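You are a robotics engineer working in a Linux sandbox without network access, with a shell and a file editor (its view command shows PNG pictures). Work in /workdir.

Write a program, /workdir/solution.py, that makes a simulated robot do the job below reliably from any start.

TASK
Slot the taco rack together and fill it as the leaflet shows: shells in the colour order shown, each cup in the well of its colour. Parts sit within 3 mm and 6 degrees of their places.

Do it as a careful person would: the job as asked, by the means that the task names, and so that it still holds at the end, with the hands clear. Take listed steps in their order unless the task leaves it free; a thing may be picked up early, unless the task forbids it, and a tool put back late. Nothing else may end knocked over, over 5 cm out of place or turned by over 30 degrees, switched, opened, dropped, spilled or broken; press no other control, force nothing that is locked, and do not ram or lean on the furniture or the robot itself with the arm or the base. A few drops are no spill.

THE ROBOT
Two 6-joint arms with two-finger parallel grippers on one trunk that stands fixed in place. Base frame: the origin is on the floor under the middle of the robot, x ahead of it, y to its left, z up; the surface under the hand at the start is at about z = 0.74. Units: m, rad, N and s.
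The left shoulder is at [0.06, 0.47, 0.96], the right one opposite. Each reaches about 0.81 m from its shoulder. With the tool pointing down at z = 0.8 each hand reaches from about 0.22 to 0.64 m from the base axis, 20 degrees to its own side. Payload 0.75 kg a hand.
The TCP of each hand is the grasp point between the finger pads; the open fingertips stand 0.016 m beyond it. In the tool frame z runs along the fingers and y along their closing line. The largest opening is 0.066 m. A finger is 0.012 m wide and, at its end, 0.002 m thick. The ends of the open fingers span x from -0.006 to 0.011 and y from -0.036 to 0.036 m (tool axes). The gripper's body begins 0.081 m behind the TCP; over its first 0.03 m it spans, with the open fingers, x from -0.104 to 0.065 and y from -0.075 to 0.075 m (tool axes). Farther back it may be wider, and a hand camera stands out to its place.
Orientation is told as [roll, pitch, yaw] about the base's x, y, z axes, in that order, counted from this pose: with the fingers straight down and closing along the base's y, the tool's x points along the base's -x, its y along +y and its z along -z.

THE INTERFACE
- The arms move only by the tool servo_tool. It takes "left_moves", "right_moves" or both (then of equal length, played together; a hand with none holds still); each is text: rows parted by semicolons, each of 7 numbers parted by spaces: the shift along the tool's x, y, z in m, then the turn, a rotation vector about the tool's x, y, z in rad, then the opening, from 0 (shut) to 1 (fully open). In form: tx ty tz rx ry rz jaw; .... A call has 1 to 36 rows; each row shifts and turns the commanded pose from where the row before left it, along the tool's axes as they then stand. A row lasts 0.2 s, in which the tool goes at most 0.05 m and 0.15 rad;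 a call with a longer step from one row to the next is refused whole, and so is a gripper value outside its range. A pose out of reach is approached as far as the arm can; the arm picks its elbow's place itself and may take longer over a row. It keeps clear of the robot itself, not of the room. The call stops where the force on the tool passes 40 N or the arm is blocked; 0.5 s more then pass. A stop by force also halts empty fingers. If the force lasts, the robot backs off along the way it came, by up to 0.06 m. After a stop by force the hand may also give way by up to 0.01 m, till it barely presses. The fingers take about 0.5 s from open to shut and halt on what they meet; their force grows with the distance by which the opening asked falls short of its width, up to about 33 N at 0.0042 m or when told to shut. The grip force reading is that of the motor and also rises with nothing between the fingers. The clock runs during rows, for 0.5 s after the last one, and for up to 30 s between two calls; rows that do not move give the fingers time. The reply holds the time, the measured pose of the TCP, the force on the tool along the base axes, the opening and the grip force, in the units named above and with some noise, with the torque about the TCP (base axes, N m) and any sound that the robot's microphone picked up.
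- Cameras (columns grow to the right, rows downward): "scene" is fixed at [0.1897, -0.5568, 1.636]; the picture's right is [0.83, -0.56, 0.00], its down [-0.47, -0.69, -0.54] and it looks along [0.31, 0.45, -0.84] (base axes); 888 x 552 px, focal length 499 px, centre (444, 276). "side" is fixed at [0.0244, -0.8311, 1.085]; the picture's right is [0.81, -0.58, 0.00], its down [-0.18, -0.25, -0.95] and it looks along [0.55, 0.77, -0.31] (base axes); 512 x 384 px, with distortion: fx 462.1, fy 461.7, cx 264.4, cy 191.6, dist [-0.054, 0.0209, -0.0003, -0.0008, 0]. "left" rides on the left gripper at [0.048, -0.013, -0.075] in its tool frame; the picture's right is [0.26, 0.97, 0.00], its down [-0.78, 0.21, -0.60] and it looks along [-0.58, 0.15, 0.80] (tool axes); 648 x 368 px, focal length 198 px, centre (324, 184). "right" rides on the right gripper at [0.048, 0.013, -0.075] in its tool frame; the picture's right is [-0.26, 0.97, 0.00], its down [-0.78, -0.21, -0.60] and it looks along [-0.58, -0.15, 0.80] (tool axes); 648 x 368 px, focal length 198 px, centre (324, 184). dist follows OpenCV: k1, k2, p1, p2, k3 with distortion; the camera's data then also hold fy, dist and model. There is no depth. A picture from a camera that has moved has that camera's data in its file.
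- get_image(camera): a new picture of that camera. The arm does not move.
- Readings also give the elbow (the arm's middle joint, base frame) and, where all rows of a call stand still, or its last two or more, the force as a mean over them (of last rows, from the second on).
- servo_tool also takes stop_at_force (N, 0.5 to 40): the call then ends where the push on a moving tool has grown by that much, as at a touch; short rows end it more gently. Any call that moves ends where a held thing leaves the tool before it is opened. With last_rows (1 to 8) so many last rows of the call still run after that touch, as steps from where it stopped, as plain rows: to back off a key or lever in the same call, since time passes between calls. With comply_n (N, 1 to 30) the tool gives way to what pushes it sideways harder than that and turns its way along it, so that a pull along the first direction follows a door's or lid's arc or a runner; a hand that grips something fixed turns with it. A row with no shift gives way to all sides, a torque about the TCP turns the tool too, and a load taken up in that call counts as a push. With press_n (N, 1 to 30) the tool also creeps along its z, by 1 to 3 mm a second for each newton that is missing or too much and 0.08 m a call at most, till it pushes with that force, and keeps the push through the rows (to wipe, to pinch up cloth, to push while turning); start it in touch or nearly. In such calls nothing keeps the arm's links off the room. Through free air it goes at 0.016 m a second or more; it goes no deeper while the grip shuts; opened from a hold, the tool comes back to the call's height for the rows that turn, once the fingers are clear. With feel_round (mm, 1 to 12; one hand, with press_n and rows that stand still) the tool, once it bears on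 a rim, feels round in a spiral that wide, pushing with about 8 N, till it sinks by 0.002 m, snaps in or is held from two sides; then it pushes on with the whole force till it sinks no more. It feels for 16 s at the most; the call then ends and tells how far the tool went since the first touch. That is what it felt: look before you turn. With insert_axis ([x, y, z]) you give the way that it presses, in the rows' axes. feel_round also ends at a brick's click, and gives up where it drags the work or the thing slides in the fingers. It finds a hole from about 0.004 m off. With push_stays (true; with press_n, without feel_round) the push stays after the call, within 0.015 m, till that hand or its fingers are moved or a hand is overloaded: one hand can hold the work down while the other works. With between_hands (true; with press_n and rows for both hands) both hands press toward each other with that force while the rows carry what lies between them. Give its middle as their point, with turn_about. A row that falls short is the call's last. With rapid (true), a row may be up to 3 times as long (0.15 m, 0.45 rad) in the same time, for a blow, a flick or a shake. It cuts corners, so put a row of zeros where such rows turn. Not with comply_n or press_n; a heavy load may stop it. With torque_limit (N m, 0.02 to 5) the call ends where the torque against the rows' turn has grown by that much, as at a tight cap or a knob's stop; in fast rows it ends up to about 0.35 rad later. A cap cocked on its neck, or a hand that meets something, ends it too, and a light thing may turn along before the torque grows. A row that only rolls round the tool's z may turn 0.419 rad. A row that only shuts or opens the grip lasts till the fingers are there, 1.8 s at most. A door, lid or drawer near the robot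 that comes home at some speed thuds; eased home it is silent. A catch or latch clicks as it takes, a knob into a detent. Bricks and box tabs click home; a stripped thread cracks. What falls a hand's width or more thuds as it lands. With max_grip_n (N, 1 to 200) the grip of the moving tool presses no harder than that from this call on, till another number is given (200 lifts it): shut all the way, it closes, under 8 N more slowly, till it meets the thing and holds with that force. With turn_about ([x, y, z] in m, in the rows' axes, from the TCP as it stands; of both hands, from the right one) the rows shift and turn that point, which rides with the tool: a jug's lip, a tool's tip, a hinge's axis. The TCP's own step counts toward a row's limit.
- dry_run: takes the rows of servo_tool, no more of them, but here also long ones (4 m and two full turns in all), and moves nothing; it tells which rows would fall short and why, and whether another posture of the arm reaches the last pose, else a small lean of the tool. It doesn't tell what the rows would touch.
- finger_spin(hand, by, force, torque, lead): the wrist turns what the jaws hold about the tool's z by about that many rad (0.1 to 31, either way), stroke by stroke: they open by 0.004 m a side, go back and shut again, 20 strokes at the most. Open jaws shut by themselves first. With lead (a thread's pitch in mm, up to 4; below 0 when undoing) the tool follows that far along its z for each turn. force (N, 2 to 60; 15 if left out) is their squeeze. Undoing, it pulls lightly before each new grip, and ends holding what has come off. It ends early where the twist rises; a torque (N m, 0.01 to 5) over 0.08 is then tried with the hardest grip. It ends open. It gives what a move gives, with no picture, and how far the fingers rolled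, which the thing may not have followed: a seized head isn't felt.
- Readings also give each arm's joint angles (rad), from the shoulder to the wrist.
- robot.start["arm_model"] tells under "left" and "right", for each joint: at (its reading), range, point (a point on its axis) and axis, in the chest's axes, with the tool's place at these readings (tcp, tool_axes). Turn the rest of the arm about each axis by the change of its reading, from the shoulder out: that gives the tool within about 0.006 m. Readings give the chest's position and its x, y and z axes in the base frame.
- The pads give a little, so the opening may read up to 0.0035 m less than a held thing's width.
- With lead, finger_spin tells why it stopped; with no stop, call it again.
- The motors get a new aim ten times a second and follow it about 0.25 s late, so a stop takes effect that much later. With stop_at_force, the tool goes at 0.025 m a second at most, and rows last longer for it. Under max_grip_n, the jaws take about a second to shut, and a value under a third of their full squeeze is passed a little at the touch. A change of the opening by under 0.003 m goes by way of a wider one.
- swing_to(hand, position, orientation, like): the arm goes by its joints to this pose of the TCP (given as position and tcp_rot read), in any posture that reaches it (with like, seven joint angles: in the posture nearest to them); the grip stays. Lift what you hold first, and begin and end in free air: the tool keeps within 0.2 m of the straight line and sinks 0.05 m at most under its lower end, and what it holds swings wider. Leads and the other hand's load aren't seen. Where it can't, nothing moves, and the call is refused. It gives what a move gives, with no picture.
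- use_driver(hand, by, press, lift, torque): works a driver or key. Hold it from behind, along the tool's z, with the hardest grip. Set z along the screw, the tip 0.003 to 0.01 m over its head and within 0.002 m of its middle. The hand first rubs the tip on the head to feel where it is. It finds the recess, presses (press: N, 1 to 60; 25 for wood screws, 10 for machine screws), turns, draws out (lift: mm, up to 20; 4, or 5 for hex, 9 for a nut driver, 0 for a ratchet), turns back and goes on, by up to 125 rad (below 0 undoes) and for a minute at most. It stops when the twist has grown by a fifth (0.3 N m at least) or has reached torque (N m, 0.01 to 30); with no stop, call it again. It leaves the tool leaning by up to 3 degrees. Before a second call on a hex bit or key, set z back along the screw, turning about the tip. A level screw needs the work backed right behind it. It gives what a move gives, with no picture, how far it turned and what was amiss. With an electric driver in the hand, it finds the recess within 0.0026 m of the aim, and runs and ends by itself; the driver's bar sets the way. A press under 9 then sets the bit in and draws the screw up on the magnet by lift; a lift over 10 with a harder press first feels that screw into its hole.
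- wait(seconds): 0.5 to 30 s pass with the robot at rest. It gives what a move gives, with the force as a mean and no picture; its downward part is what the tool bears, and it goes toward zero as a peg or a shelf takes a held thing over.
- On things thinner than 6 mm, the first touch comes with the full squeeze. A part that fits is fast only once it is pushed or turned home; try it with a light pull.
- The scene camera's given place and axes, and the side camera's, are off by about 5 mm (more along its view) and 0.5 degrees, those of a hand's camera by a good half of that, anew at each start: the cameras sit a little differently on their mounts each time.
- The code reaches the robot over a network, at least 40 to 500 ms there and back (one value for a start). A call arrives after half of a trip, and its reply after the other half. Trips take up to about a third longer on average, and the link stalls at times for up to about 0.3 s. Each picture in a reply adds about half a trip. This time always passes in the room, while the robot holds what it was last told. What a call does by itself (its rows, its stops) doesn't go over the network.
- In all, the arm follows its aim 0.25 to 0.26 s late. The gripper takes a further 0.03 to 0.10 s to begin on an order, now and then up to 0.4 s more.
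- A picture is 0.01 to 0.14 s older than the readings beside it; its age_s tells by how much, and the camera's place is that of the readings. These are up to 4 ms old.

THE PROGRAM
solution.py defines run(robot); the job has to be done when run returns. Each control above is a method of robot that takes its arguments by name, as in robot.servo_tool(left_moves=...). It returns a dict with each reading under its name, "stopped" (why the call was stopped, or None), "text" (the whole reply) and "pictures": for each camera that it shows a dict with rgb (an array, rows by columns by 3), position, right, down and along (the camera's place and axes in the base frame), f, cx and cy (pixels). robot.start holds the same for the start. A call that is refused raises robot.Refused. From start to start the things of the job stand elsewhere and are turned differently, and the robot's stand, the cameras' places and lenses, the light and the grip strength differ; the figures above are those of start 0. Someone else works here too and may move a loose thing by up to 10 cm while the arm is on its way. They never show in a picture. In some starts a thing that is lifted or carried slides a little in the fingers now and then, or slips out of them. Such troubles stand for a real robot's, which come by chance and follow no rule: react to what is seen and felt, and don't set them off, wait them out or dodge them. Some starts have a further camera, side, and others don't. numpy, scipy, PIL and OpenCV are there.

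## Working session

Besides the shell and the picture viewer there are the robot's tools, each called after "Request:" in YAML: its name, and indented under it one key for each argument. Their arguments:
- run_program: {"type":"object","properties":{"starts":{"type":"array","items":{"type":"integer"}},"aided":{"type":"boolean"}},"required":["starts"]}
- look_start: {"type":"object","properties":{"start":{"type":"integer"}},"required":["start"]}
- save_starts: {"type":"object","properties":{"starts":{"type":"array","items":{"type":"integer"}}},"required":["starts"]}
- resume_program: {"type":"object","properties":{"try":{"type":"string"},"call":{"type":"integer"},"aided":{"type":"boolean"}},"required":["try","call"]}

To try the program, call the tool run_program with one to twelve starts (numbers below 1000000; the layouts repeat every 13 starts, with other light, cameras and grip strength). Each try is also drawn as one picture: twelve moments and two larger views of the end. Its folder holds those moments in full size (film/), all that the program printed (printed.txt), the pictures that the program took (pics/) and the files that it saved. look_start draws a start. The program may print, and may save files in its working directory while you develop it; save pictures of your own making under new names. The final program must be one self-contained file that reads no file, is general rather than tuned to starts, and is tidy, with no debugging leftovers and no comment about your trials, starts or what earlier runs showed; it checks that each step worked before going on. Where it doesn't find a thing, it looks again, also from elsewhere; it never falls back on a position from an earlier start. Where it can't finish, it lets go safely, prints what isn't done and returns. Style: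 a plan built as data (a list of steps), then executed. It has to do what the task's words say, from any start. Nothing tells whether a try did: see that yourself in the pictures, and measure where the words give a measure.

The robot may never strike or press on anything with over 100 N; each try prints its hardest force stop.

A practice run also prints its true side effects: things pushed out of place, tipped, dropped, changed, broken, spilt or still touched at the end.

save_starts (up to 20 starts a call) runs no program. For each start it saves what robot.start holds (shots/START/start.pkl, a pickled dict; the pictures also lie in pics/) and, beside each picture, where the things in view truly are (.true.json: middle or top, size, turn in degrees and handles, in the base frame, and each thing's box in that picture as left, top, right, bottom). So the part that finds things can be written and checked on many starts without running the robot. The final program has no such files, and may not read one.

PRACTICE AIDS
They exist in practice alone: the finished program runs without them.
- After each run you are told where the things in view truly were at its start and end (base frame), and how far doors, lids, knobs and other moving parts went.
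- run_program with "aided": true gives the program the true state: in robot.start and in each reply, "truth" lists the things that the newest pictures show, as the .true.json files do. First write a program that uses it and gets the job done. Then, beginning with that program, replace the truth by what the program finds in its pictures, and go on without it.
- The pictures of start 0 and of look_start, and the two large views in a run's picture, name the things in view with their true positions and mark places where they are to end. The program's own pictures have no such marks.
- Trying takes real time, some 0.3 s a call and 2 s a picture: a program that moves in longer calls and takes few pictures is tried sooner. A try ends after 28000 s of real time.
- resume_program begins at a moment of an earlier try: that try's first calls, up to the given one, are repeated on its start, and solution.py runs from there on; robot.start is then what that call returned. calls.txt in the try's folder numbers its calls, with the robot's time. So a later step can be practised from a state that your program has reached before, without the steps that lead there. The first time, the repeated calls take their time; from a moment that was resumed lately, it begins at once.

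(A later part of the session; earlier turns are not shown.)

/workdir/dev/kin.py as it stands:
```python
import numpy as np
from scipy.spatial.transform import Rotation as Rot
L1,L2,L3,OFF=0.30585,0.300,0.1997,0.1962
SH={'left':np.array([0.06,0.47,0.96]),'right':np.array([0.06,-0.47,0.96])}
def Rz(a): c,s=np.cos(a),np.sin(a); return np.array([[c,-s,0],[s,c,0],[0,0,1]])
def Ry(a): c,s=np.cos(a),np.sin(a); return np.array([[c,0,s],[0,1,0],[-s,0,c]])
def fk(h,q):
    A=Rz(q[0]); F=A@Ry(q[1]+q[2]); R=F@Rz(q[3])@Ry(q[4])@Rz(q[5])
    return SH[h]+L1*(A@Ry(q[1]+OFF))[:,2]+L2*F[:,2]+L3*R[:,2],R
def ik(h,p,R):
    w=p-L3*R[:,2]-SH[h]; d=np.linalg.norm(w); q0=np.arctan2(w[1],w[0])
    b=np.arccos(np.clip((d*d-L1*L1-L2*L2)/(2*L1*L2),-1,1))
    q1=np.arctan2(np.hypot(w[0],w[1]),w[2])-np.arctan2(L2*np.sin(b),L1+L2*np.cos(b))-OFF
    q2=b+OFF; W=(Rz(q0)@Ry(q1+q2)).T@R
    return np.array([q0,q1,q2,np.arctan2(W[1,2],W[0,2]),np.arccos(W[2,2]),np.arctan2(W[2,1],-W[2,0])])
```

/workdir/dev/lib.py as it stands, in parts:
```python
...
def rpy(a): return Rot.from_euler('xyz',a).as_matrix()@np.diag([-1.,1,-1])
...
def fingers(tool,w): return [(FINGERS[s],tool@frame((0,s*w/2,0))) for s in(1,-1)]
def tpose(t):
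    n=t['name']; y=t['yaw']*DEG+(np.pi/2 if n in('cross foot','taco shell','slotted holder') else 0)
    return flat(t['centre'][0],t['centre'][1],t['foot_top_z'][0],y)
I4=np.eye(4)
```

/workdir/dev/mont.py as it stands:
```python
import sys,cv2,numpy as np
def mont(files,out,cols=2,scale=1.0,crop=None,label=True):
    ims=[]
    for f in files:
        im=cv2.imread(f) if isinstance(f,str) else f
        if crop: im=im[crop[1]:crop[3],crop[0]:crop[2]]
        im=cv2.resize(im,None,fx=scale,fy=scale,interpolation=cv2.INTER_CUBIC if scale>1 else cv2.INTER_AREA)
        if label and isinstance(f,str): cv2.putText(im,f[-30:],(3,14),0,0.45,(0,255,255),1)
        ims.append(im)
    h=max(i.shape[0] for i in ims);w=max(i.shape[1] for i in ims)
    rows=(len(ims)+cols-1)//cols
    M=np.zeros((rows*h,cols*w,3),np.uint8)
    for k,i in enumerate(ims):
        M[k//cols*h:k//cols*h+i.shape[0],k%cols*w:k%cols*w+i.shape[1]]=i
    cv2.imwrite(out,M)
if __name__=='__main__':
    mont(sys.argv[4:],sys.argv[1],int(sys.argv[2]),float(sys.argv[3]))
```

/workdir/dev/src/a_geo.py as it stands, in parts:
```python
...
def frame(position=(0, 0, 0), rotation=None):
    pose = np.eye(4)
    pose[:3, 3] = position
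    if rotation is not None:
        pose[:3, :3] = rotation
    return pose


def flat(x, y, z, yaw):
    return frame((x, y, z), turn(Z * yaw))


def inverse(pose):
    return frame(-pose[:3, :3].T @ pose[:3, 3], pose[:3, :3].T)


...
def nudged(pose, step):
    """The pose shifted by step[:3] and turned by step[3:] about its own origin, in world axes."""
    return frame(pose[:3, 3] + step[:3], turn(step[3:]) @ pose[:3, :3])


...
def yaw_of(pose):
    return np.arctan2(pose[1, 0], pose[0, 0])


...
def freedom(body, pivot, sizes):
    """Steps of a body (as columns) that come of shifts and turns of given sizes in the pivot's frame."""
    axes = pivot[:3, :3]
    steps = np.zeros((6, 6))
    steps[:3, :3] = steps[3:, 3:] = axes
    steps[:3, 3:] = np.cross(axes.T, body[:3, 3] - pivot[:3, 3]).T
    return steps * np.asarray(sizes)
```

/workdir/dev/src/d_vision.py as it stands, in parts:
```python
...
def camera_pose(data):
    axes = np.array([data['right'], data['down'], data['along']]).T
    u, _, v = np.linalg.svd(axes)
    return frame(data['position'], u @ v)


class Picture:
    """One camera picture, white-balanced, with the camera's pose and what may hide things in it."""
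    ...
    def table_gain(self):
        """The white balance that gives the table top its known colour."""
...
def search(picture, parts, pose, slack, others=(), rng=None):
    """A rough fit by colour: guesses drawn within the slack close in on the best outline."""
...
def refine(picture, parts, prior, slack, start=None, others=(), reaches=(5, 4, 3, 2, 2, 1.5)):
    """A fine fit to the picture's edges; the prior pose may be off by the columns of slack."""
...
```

View /workdir/dev/v/a.png

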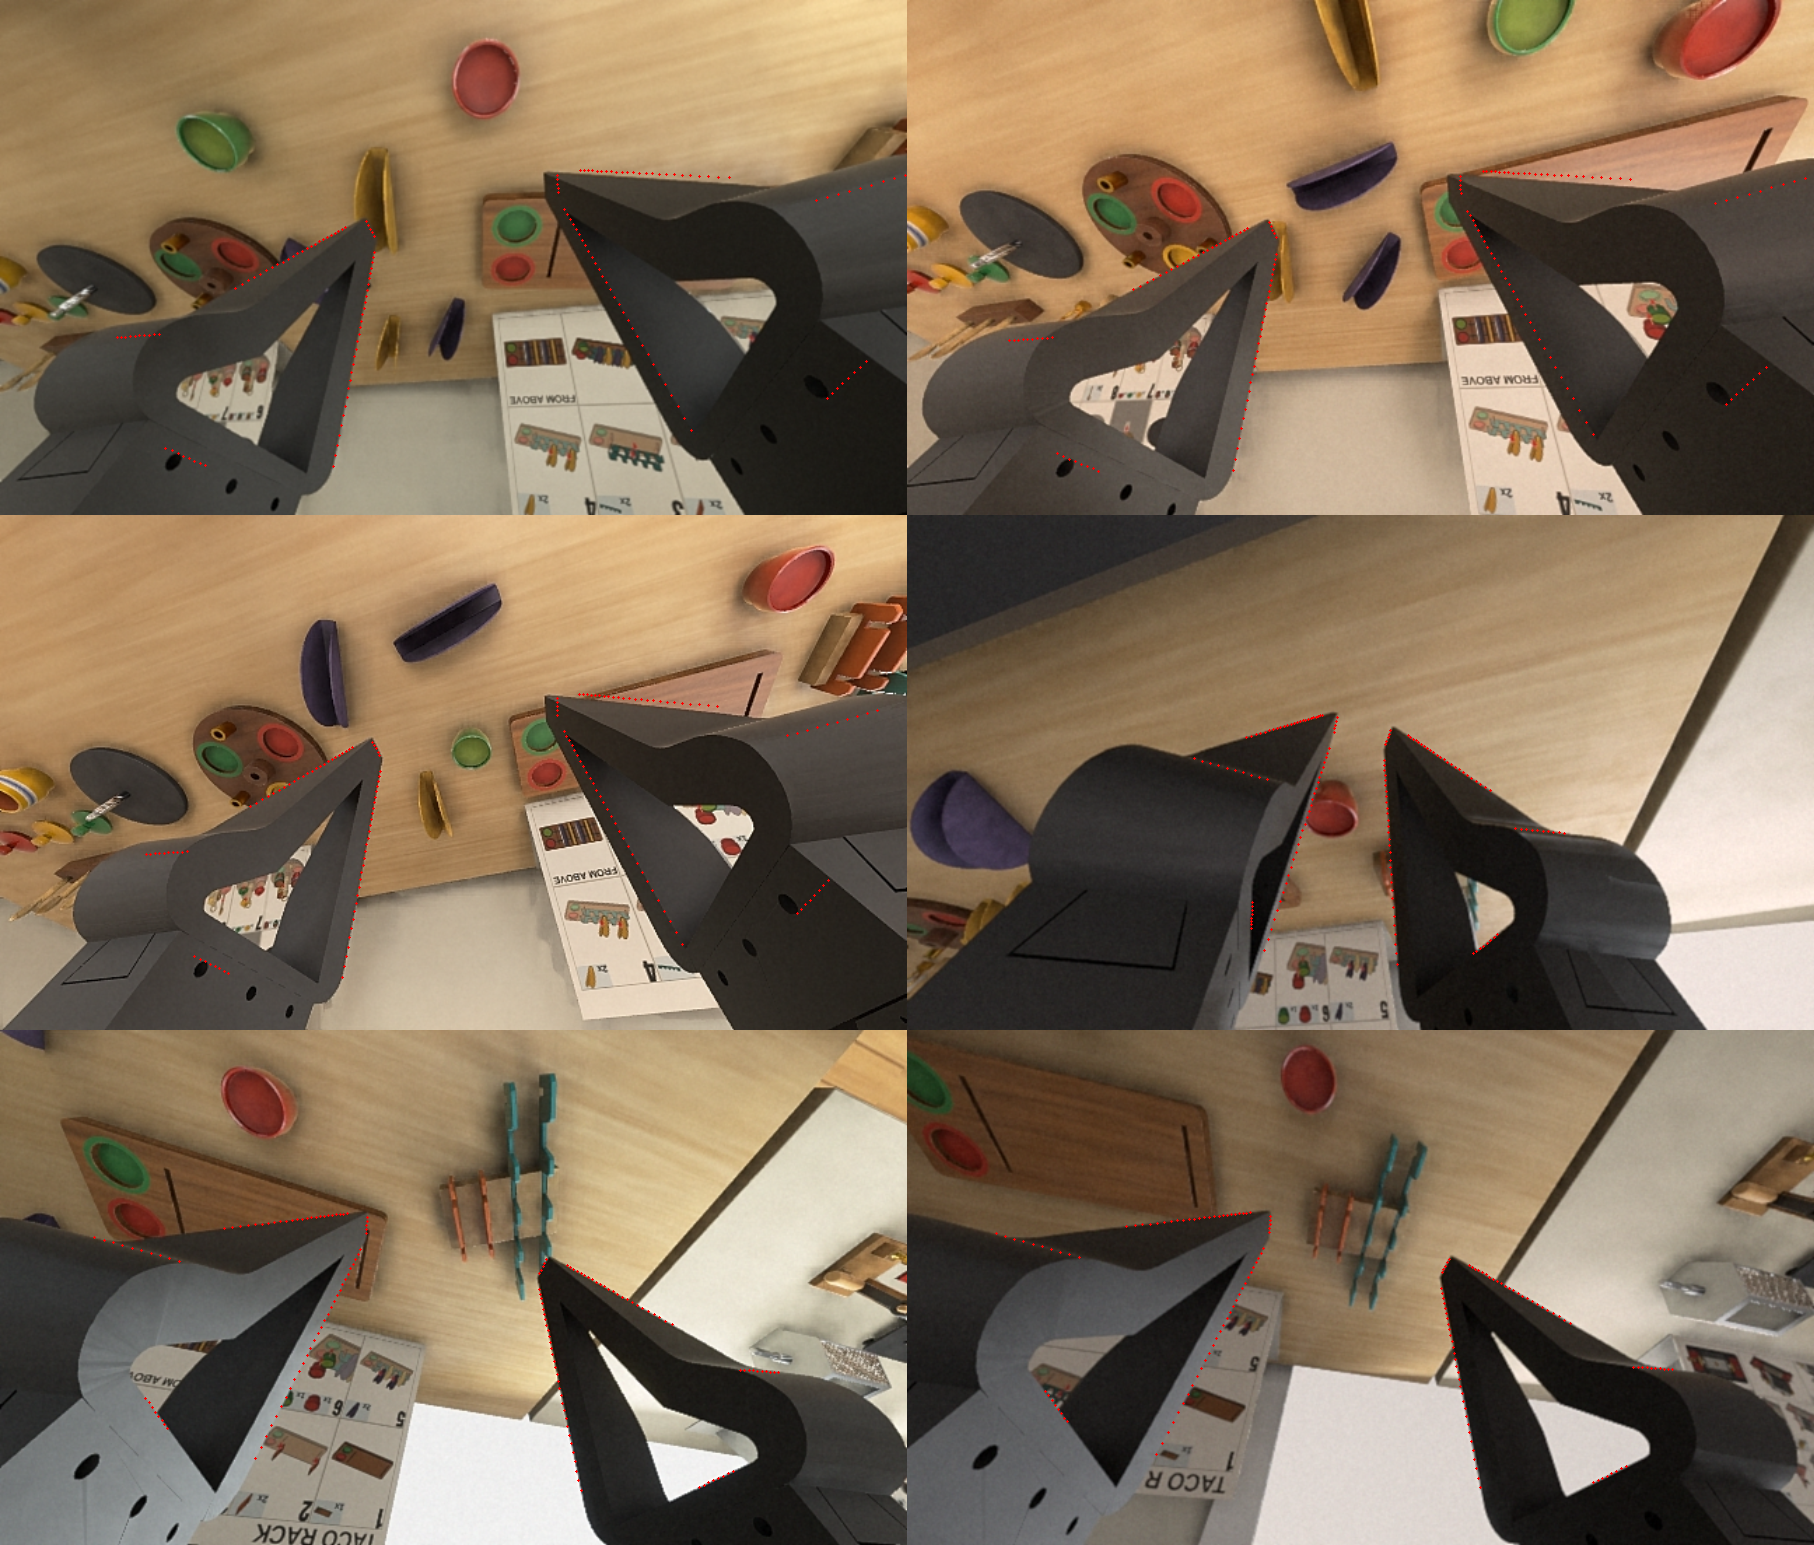

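```bash
cd /workdir && cat > dev/t6.py <<'E'
exec(open('/workdir/dev/lib.py').read())
import kin,os
from scipy.optimize import least_squares
def nominal(h):
    s=1 if h=='left' else -1
    return camera_pose(dict(position=(0.0482,-0.0126*s,-0.0745),right=(0.2560*s,0.9667,0),down=(-0.7757,0.2053*s,-0.5968),along=(-0.5769,0.1528*s,0.8024)))
S,U=pickle.load(open('dev/mounts.pkl','rb'))
if not os.path.exists('dev/fits2.pkl'):
  D={}
  for s in (7,20,19,5):
    L=pickle.load(open(f'runs/005_start{s}/log.pkl','rb')); st=L[0]['r']
    B=tpose([t for t in st['truth'] if t['name']=='taco board'][0])
    for h in('left','right'):
        M=nudged(nominal(h),U[s,h]*1e-3); P=st['pictures'][h]; c=camera_pose(P)
        g=Picture(P,c,blockers=fingers(c@inverse(M),0.066)).table_gain(); D[s,h]=[]
        for i,e in enumerate(L):
            if e.get('cam')!=h or e['tag']!='view': continue
            P=e['r']['pictures'][h]; r=L[i-1]['r']; tool=frame(r[h+'_position'],rpy(r[h+'_tcp_rot']))
            t2=camera_pose(P)@inverse(nominal(h))
            pic=Picture(P,tool@M,g,fingers(tool,0.066))
            sl=freedom(B,tool,[.007]*3+[3*DEG]*3)
            a=search(pic,[(BOARD,I4)],B,sl); f=refine(pic,[(BOARD,I4)],B,sl,a)
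            D[s,h].append((tool,t2,tuple(f),B))
  pickle.dump(D,open('dev/fits2.pkl','wb'))
D=pickle.load(open('dev/fits2.pkl','rb'))
def tau(q):
    a=q[1]+kin.OFF;b=q[1]+q[2];c=b+q[4]
    return np.array([0,np.sin(a)+0.55*np.sin(b)+.15*np.sin(c),0.55*np.sin(b)+.15*np.sin(c),0,np.sin(c),0])
for (s,h),V in D.items():
  V=[v for v in V if v[2][1]>0.8]
  for mode in(0,1,2):
    def res(x,raw=False):
        out=[];B=V[0][3]; Bx=flat(B[0,3]+x[6]*1e-3,B[1,3]+x[7]*1e-3,0.74,yaw_of(B)+x[8]*1e-3)
        for tool,t2,f,_ in V:
            q=kin.ik(h,tool[:3,3],tool[:3,:3]); dq=x[:6]*1e-3
            if mode>=1: dq=dq+tau(q)*np.array([0,x[9],x[10],0,x[11],0])*1e-3
            T=frame(*kin.fk(h,q+dq))
            if mode==2: T=T@nudged(I4,x[12:18]*1e-3)
            true=Bx@inverse(f[0])@tool; out.append(gap(T,true)*1e3)
        out=np.array(out)
        if raw: return out
        return np.r_[(out/[.5,.5,.5,3,3,3]).ravel(),x[:6]/60,x[6:8]/.5,x[8]/5,x[9:12]/30,x[12:15]/3,x[15:18]/20]
    x=least_squares(res,np.zeros(18),loss='soft_l1').x; o=res(x,True)
    print(s,h,len(V),mode,'dq',x[:6].round(0),'B',x[6:9].round(1),x[9:12].round(0) if mode else '',x[12:].round(1) if mode==2 else '','rms',np.sqrt((o**2).mean(0)).round(1))
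E
time python3 dev/t6.py
```

```text
7 left 12 0 dq [ 20.   3.  -8. -30.  45.  80.] B [-1.7  1.1 20.6]   rms [1.5 1.3 0.8 2.6 2.6 3.4]
7 left 12 1 dq [ 21.   6.   1. -30.  47.  79.] B [-1.3  0.9 21. ] [ -1. -24.   4.]  rms [1.5 1.3 0.8 3.  2.6 3.4]
7 left 12 2 dq [ 20.  12.   1. -28.  45.  76.] B [-0.6  0.4 18.3] [ -4. -26.   1.] [-0.2  0.6 -0.9  2.9  0.9  5.4] rms [1.5 1.4 0.8 2.6 2.5 3.3]
7 right 11 0 dq [-15.   0.  -7.  37.  24.  49.] B [ 0.2  0.6 -5.9]   rms [0.5 0.5 0.8 3.4 2.9 1.8]
7 right 11 1 dq [-15. -10.  -1.  37.  23.  48.] B [ 0.1  0.3 -5.1] [ 7. -7. -3.]  rms [0.5 0.5 0.6 3.6 3.1 1.8]
7 right 11 2 dq [-15. -15.  -3.  37.  26.  45.] B [ 0.1  0.3 -6.3] [ 9. -6.  3.] [0.1 0.  2.  0.9 1.2 4.1] rms [0.4 0.5 0.6 3.3 3.  2.1]
20 left 12 0 dq [ 21.   3.  -7. -30.  44.  82.] B [-1.4  1.  18.7]   rms [0.5 0.6 0.3 3.4 1.8 2.3]
20 left 12 1 dq [ 21.   4.  -4. -30.  45.  81.] B [-1.2  0.9 19. ] [ 0. -9.  4.]  rms [0.5 0.6 0.3 3.6 1.7 2.3]
20 left 12 2 dq [ 20.  11.  -7. -27.  41.  76.] B [-0.6  0.4 17.6] [-4. -4. -0.] [-0.   0.5 -1.1  4.2  1.   5.4] rms [0.5 0.7 0.2 2.6 1.3 2. ]
20 right 11 0 dq [-18.  -1.  -5.  40.  21.  39.] B [ 0.5  1.2 -0.8]   rms [1.5 2.4 0.8 7.1 5.6 8.3]
20 right 11 1 dq [-19. -11.  -1.  39.  20.  39.] B [ 0.4  0.8 -0.6] [ 7. -2. -2.]  rms [1.6 2.4 0.6 7.4 5.7 8.3]
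20 right 11 2 dq [-21.  -7.  -6.  42.  25.  40.] B [-0.1  0.  -8.8] [ 5. -4.  5.] [ 2.2  0.6  0.9  1.4 -3.3  3.8] rms [1.  1.8 0.7 5.7 5.8 8.2]
19 left 12 0 dq [ -5.  -3.   6.   4. -14.  23.] B [ 0.5 -0.9  4. ]   rms [0.4 0.4 0.6 2.  3.4 3.8]
19 left 12 1 dq [ -5. -14.   8.   4. -16.  22.] B [ 0.4 -0.6  5.2] [ 6.  2. -4.]  rms [0.4 0.4 0.4 1.8 3.4 3.9]
19 left 12 2 dq [ -5. -12.  12.   4. -16.  22.] B [ 0.3 -0.4  3. ] [ 6. -7. -3.] [ 0.3  0.5 -0.6  1.1 -0.4  2.3] rms [0.4 0.4 0.4 1.8 3.1 3.9]
19 right 12 0 dq [   8.    1.   -0.  -16.   -8. -118.] B [1.  0.5 9.9]   rms [0.3 0.4 0.2 1.5 1.7 1.3]
19 right 12 1 dq [   8.    2.   -8.  -16.   -6. -116.] B [0.7 0.4 8.4] [ -1.  16. -14.]  rms [0.3 0.4 0.2 1.4 1.  1.3]
19 right 12 2 dq [   8.    2.  -11.  -17.   -6. -110.] B [0.6 0.3 8.4] [-2. 21. -7.] [ 0.3  0.2  0.4 -1.5 -0.1 -6.1] rms [0.2 0.3 0.2 1.2 1.  1.3]
5 left 11 0 dq [ 17.   1.  -1. -38.  17.   3.] B [-0.1  0.2 -1.2]   rms [0.6 0.2 0.8 2.2 2.8 2. ]
5 left 11 1 dq [ 17. -20.  10. -38.  17.   2.] B [-0.1  0.2 -0.8] [ 14. -17.  -2.]  rms [0.5 0.2 0.5 2.3 2.9 2.1]
5 left 11 2 dq [ 17. -22.  10. -37.  17.   2.] B [-0.1  0.1 -0.3] [ 14. -15.  -2.] [-0.2 -0.3  0.2  0.3  0.   0.2] rms [0.5 0.2 0.5 2.3 2.8 2.1]
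5 right 12 0 dq [-17. -10.  15.  48. -22. -24.] B [ 2.2  1.  -3.2]   rms [0.3 0.5 0.5 1.3 2.9 1.2]
5 right 12 1 dq [-16. -18.  23.  48. -23. -23.] B [ 1.4  0.9 -3.9] [ 4. -6. -7.]  rms [0.3 0.5 0.4 1.2 3.2 1.2]
5 right 12 2 dq [-15. -24.  20.  46. -23. -20.] B [ 0.6  0.5 -3.5] [ 7.  4. -0.] [ 0.7 -0.   0.6 -3.4 -0.2 -2.1] rms [0.3 0.3 0.4 1.8 1.9 1.1]
real	0m36.622s
user	0m34.944s
sys	0m0.623s
```

```bash
cd /workdir && python3 - <<'E'
exec(open('/workdir/dev/lib.py').read())
np.set_printoptions(precision=4)
for s in range(0,33,3):
    d=pickle.load(open(f'shots/{s}/start.pkl','rb'))
    print(s,d['chest position'],d['chest axes'],d['arm_model']['left']['point'][1],d['arm_model']['right']['point'][1],d['left_position'],d['right_position'],d['pictures']['scene']['position'],d['pictures']['side']['position'])
print(d.keys())
E
cat runs/004_start6/printed.txt | cut -c1-220 | head -40
```

```text
0 [-0.0001, 0.0, 0.9598] [[1.0, 0.0, 0.0], [0.0, 1.0, 0.0], [0.0, 0.0, 1.0]] [0.06, 0.47, 0.0] [0.06, -0.47, 0.0] [0.3351, 0.11, 1.0092] [0.4063, -0.2253, 1.0132] [ 0.1897 -0.5568  1.636 ] [ 0.0244 -0.8311  1.085 ]
3 [-0.0001, 0.0001, 0.9599] [[1.0, 0.0, 0.0], [0.0, 1.0, 0.0], [0.0, 0.0, 1.0]] [0.06, 0.47, 0.0] [0.06, -0.47, 0.0] [0.3335, 0.1146, 1.0037] [0.3099, -0.7328, 1.0348] [ 0.063  -0.8978  2.028 ] [0.1884 0.7133 1.2794]
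6 [0.0001, -0.0, 0.9601] [[1.0, 0.0, 0.0], [0.0, 1.0, 0.0], [0.0, 0.0, 1.0]] [0.06, 0.47, 0.0] [0.06, -0.47, 0.0] [0.3507, 0.227, 1.033] [0.2855, -0.0406, 1.0556] [-0.0399 -1.2109  2.0165] [0.0463 0.8551 1.1882]
9 [0.0, 0.0, 0.9597] [[1.0, 0.0, 0.0], [0.0, 1.0, 0.0], [0.0, 0.0, 1.0]] [0.06, 0.47, 0.0] [0.06, -0.47, 0.0] [0.2748, 0.089, 1.0539] [0.3848, -0.1593, 0.9751] [-0.3211 -0.9144  2.1013] [0.1389 0.7738 1.1357]
12 [0.0002, 0.0, 0.9599] [[1.0, 0.0, 0.0], [0.0, 1.0, 0.0], [0.0, 0.0, 1.0]] [0.06, 0.47, 0.0] [0.06, -0.47, 0.0] [0.3287, 0.1296, 1.0324] [0.3658, -0.1999, 1.0373] [ 0.0201 -1.0889  1.5132] [0.3527 0.8005 1.0634]
15 [-0.0002, -0.0, 0.9599] [[1.0, 0.0, 0.0], [0.0, 1.0, 0.0], [0.0, 0.0, 1.0]] [0.06, 0.47, 0.0] [0.06, -0.47, 0.0] [0.3333, 0.1164, 1.0381] [0.4013, -0.2303, 0.9868] [0.7535 0.4066 1.6584] [ 0.1965 -0.9343  1.2115]
18 [-0.0, 0.0, 0.9598] [[1.0, 0.0, 0.0], [0.0, 1.0, 0.0], [0.0, 0.0, 1.0]] [0.06, 0.47, 0.0] [0.06, -0.47, 0.0] [0.3419, 0.0834, 0.9801] [0.4532, -0.2699, 0.9784] [-0.3527 -0.9217  1.5554] [0.1023 1.0502 1.1787]
21 [0.0003, -0.0, 0.9599] [[1.0, 0.0, 0.0], [0.0, 1.0, 0.0], [0.0, 0.0, 1.0]] [0.06, 0.47, 0.0] [0.06, -0.47, 0.0] [0.3353, 0.1085, 0.9836] [0.3594, -0.2103, 0.9925] [-0.0701 -1.1804  1.5756] [0.2775 0.7999 1.2164]
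24 [-0.0002, -0.0001, 0.96] [[1.0, 0.0, 0.0], [0.0, 1.0, 0.0], [0.0, 0.0, 1.0]] [0.06, 0.47, 0.0] [0.06, -0.47, 0.0] [0.4071, 0.2164, 1.0027] [0.3398, -0.093, 1.0292] [-0.0165  0.98    2.185 ] [0.3269 0.9051 1.1066]
27 [0.0, 0.0, 0.9599] [[1.0, 0.0, 0.0], [0.0, 1.0, 0.0], [0.0, 0.0, 1.0]] [0.06, 0.47, 0.0] [0.06, -0.47, 0.0] [0.2738, 0.0921, 1.0789] [0.3607, -0.209, 0.9889] [ 0.2813 -0.8891  1.4498] [0.1737 0.688  1.2293]
30 [0.0, 0.0001, 0.9598] [[1.0, 0.0, 0.0], [0.0, 1.0, 0.0], [0.0, 0.0, 1.0]] [0.06, 0.47, 0.0] [0.06, -0.47, 0.0] [0.3241, 0.1411, 1.0152] [0.4194, -0.2565, 0.977] [0.1011 0.9651 1.5261] [ 0.2789 -0.8052  1.2771]
dict_keys(['stopped', 'text', 'clock', 'left_position', 'left_tcp_rot', 'left_force', 'left_ft_torque', 'left_width', 'left_finger_force', 'left_joint angles', 'left_elbow', 'right_position', 'right_tcp_rot', 'right_force', 'right_ft_torque', 'right_width', 'right_finger_force', 'right_joint angles', 'right_elbow', 'chest position', 'chest axes', 'pictures', 'arm_model'])
park left t 2.2 p [0.3499 0.4484 0.9982] err mm [-0.1 -1.6 -1.8] deg [-0.23  0.4   0.17] F [3.2, -0.5, 1.0] w 0.0661 0.1 None [] 1.6s
above right t 5.7 p [ 0.4777 -0.1407  0.9017] err mm [-1.5 -0.2  1.7] deg [ 0.29  0.4  -0.39] F [-4.4, -3.6, -0.2] w 0.0661 0.0 None [] 2.2s
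above right t 7.3 p [ 0.5269 -0.1387  0.8119] err mm [-2.3  1.8  1.9] deg [ 0.17  0.57 -0.1 ] F [-5.1, -4.0, 1.5] w 0.0661 0.1 None [] 1.2s
above right t 8.8 p [ 0.5295 -0.1372  0.7908] err mm [0.3 3.3 5.8] deg [ 0.57 -0.   -0.1 ] F [0.1, 0.5, 2.1] w 0.0661 0.2 None [] 1.0s
down right t 11.8 p [ 0.5298 -0.1369  0.7683] err mm [ 0.6  3.6 13.3] deg [0.57 0.06 0.01] F [0.8, -0.2, 1.4] w 0.0658 0.0 stopped in row 11 (right hand): the force on the tool changed by as much as was asked; the comman
clock: 11.8
left_position: [0.3493, 0.4487, 0.9977]
left_tcp_rot: [-0.005, 0.007, 0.003]
left_force: [0.8, -0.7, 1.4]
left_ft_torque: [-0.03, 0.15, 0.02]
left_width: 0.0661
left_finger_force: 0.1
left_joint angles: [0.07, -0.197, 0.0, 2.0, 0.005, 1.347, 0.072]
left_elbow: [0.0589, 0.4699, 1.266]
right_position: [0.5298, -0.1369, 0.7683]
right_tcp_rot: [0.001, -0.01, 1.571]
right_force: [0.8, -0.2, 1.4]
right_ft_torque: [-0.01, -0.03, -0.02]
right_width: 0.0658
right_finger_force: 0.0
right_joint angles: [0.614, 1.044, 0.0, 0.836, 0.009, 1.257, -0.96]
right_elbow: [0.2959, -0.3029, 1.059]
right joints allow a turn about the tool's z of: [4.014, -2.094]
chest position: [0.0001, -0.0, 0.9601]
chest axes: [[1.0, 0.0, 0.0], [0.0, 1.0, 0.0], [0.0, 0.0, 1.0]]
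stopped in row 11 (right hand): the force on the tool changed by as much as was asked; the commanded pose now lies on the row's line, as far along as the tool got
zero right t 12.9 p [ 0.5294 -0.1371  0.7683] err mm [-0.4 -0.2  0. ] deg [0.57 0.06 0.01] F [5.2, 3.5, 2.8] w 0.0658 0.0 None [] 0.8s
up right t 13.7 p [ 0.5289 -0.1374  0.7682] err mm [-0.9 -0.5 -3.1] deg [ 0.52  0.29 -0.1 ] F [4.2, 3.8, -0.8] w 0.0658 0.0 None [] 0.9s
shut right t 15.6 p [ 0.5293 -0.1415  0.7683] err mm [-0.5 -4.6 -3. ] deg [ 0.3   0.8  -2.11] F [5.2, 3.3, 0.7] w 0.0223 33.0 None [] 2.0s
drag right t 17.2 p [ 0.5256 -0.1264  0.7716] err mm [ 0.8 -7.5  0.3] deg [ 0.23  0.63 -0.79] F [-5.8, -6.1, -1.7] w 0.022 33.1 None [] 1.8s
[{'name': 'taco board', 'centre': [0.513, -0.001, 0.751], 'size': [0.34, 0.146, 0.018], 'yaw': -84.0, 'tilt': 1, 'foot_top_z': [0.74, 0.762]}]
drag right t 18.9 p [ 0.5207 -0.1084  0.772 ] err mm [ 0.9 -7.5  0.7] deg [ 0.23  0.51 -0.79] F [-6.0, -6.6, -1.8] w 0.022 32.6 None [] 1.8s
[{'name': 'taco board', 'centre': [0.507, 0.017, 0.751], 'size': [0.34, 0.146, 0.018], 'yaw': -84.0, 'tilt': 1, 'foot_top_z': [0.74, 0.762]}]
drag right t 20.6 p [ 0.5166 -0.0899  0.7729] err mm [ 1.8 -7.   1.6] deg [ 0.12  0.51 -0.73] F [-6.5, -6.6, -2.4] w 0.022 33.0 None [] 1.8s
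[{'name': 'taco board', 'centre': [0.502, 0.036, 0.752], 'size': [0.34, 0.146, 0.018], 'yaw': -84.0, 'tilt': 1, 'foot_top_z': [0.74, 0.763]}]
drag right t 22.3 p [ 0.5129 -0.0758  0.7723] err mm [  3.1 -10.9   1. ] deg [ 0.12  0.51 -0.79] F [-5.6, -6.3, -1.2] w 0.022 33.1 None [] 2.0s
[{'name': 'taco board', 'centre': [0.498, 0.05, 0.751], 'size': [0.34, 0.146, 0.018], 'yaw': -84.0, 'tilt': 1, 'foot_top_z': [0.74, 0.762]}]
turn right t 23.6 p [ 0.5122 -0.076   0.7681] err mm [  2.4 -11.1  -3.2] deg [ 0.06  0.53 -4.11] F [6.3, 5.3, 3.2] w 0.0223 33.4 None [] 1.4s
[{'name': 'taco board', 'centre': [0.487, 0.048, 0.749], 'size': [0.34, 0.146, 0.018], 'yaw': -79.0, 'tilt': 0, 'foot_top_z': [0.74, 0.758]}]
turn right t 24.8 p [ 0.5119 -0.0753  0.7709] err mm [  2.1 -10.4  -0.4] deg [ 0.    0.42 -3.08] F [-5.1, -4.8, -2.3] w 0.022 32.8 None [] 1.7s
```

```bash
cd /workdir && python3 - <<'E'
import cv2,sys
sys.path.insert(0,'dev')
from mont import mont
import numpy as np
def c(f,x,y,w=170,h=170):
    im=cv2.imread('runs/003_start7/pics/'+f)[y:y+h,x:x+w]; return ((im/255.)**0.7*255).astype(np.uint8)
mont([c('082_right.png',230,10),c('082_right.png',40,0),c('085_right.png',235,20),c('085_right.png',55,70),c('073_left.png',0,30),c('071_left.png',300,70)],'dev/v/a.png',3,3.4)
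E
```

```text
(no output)
```

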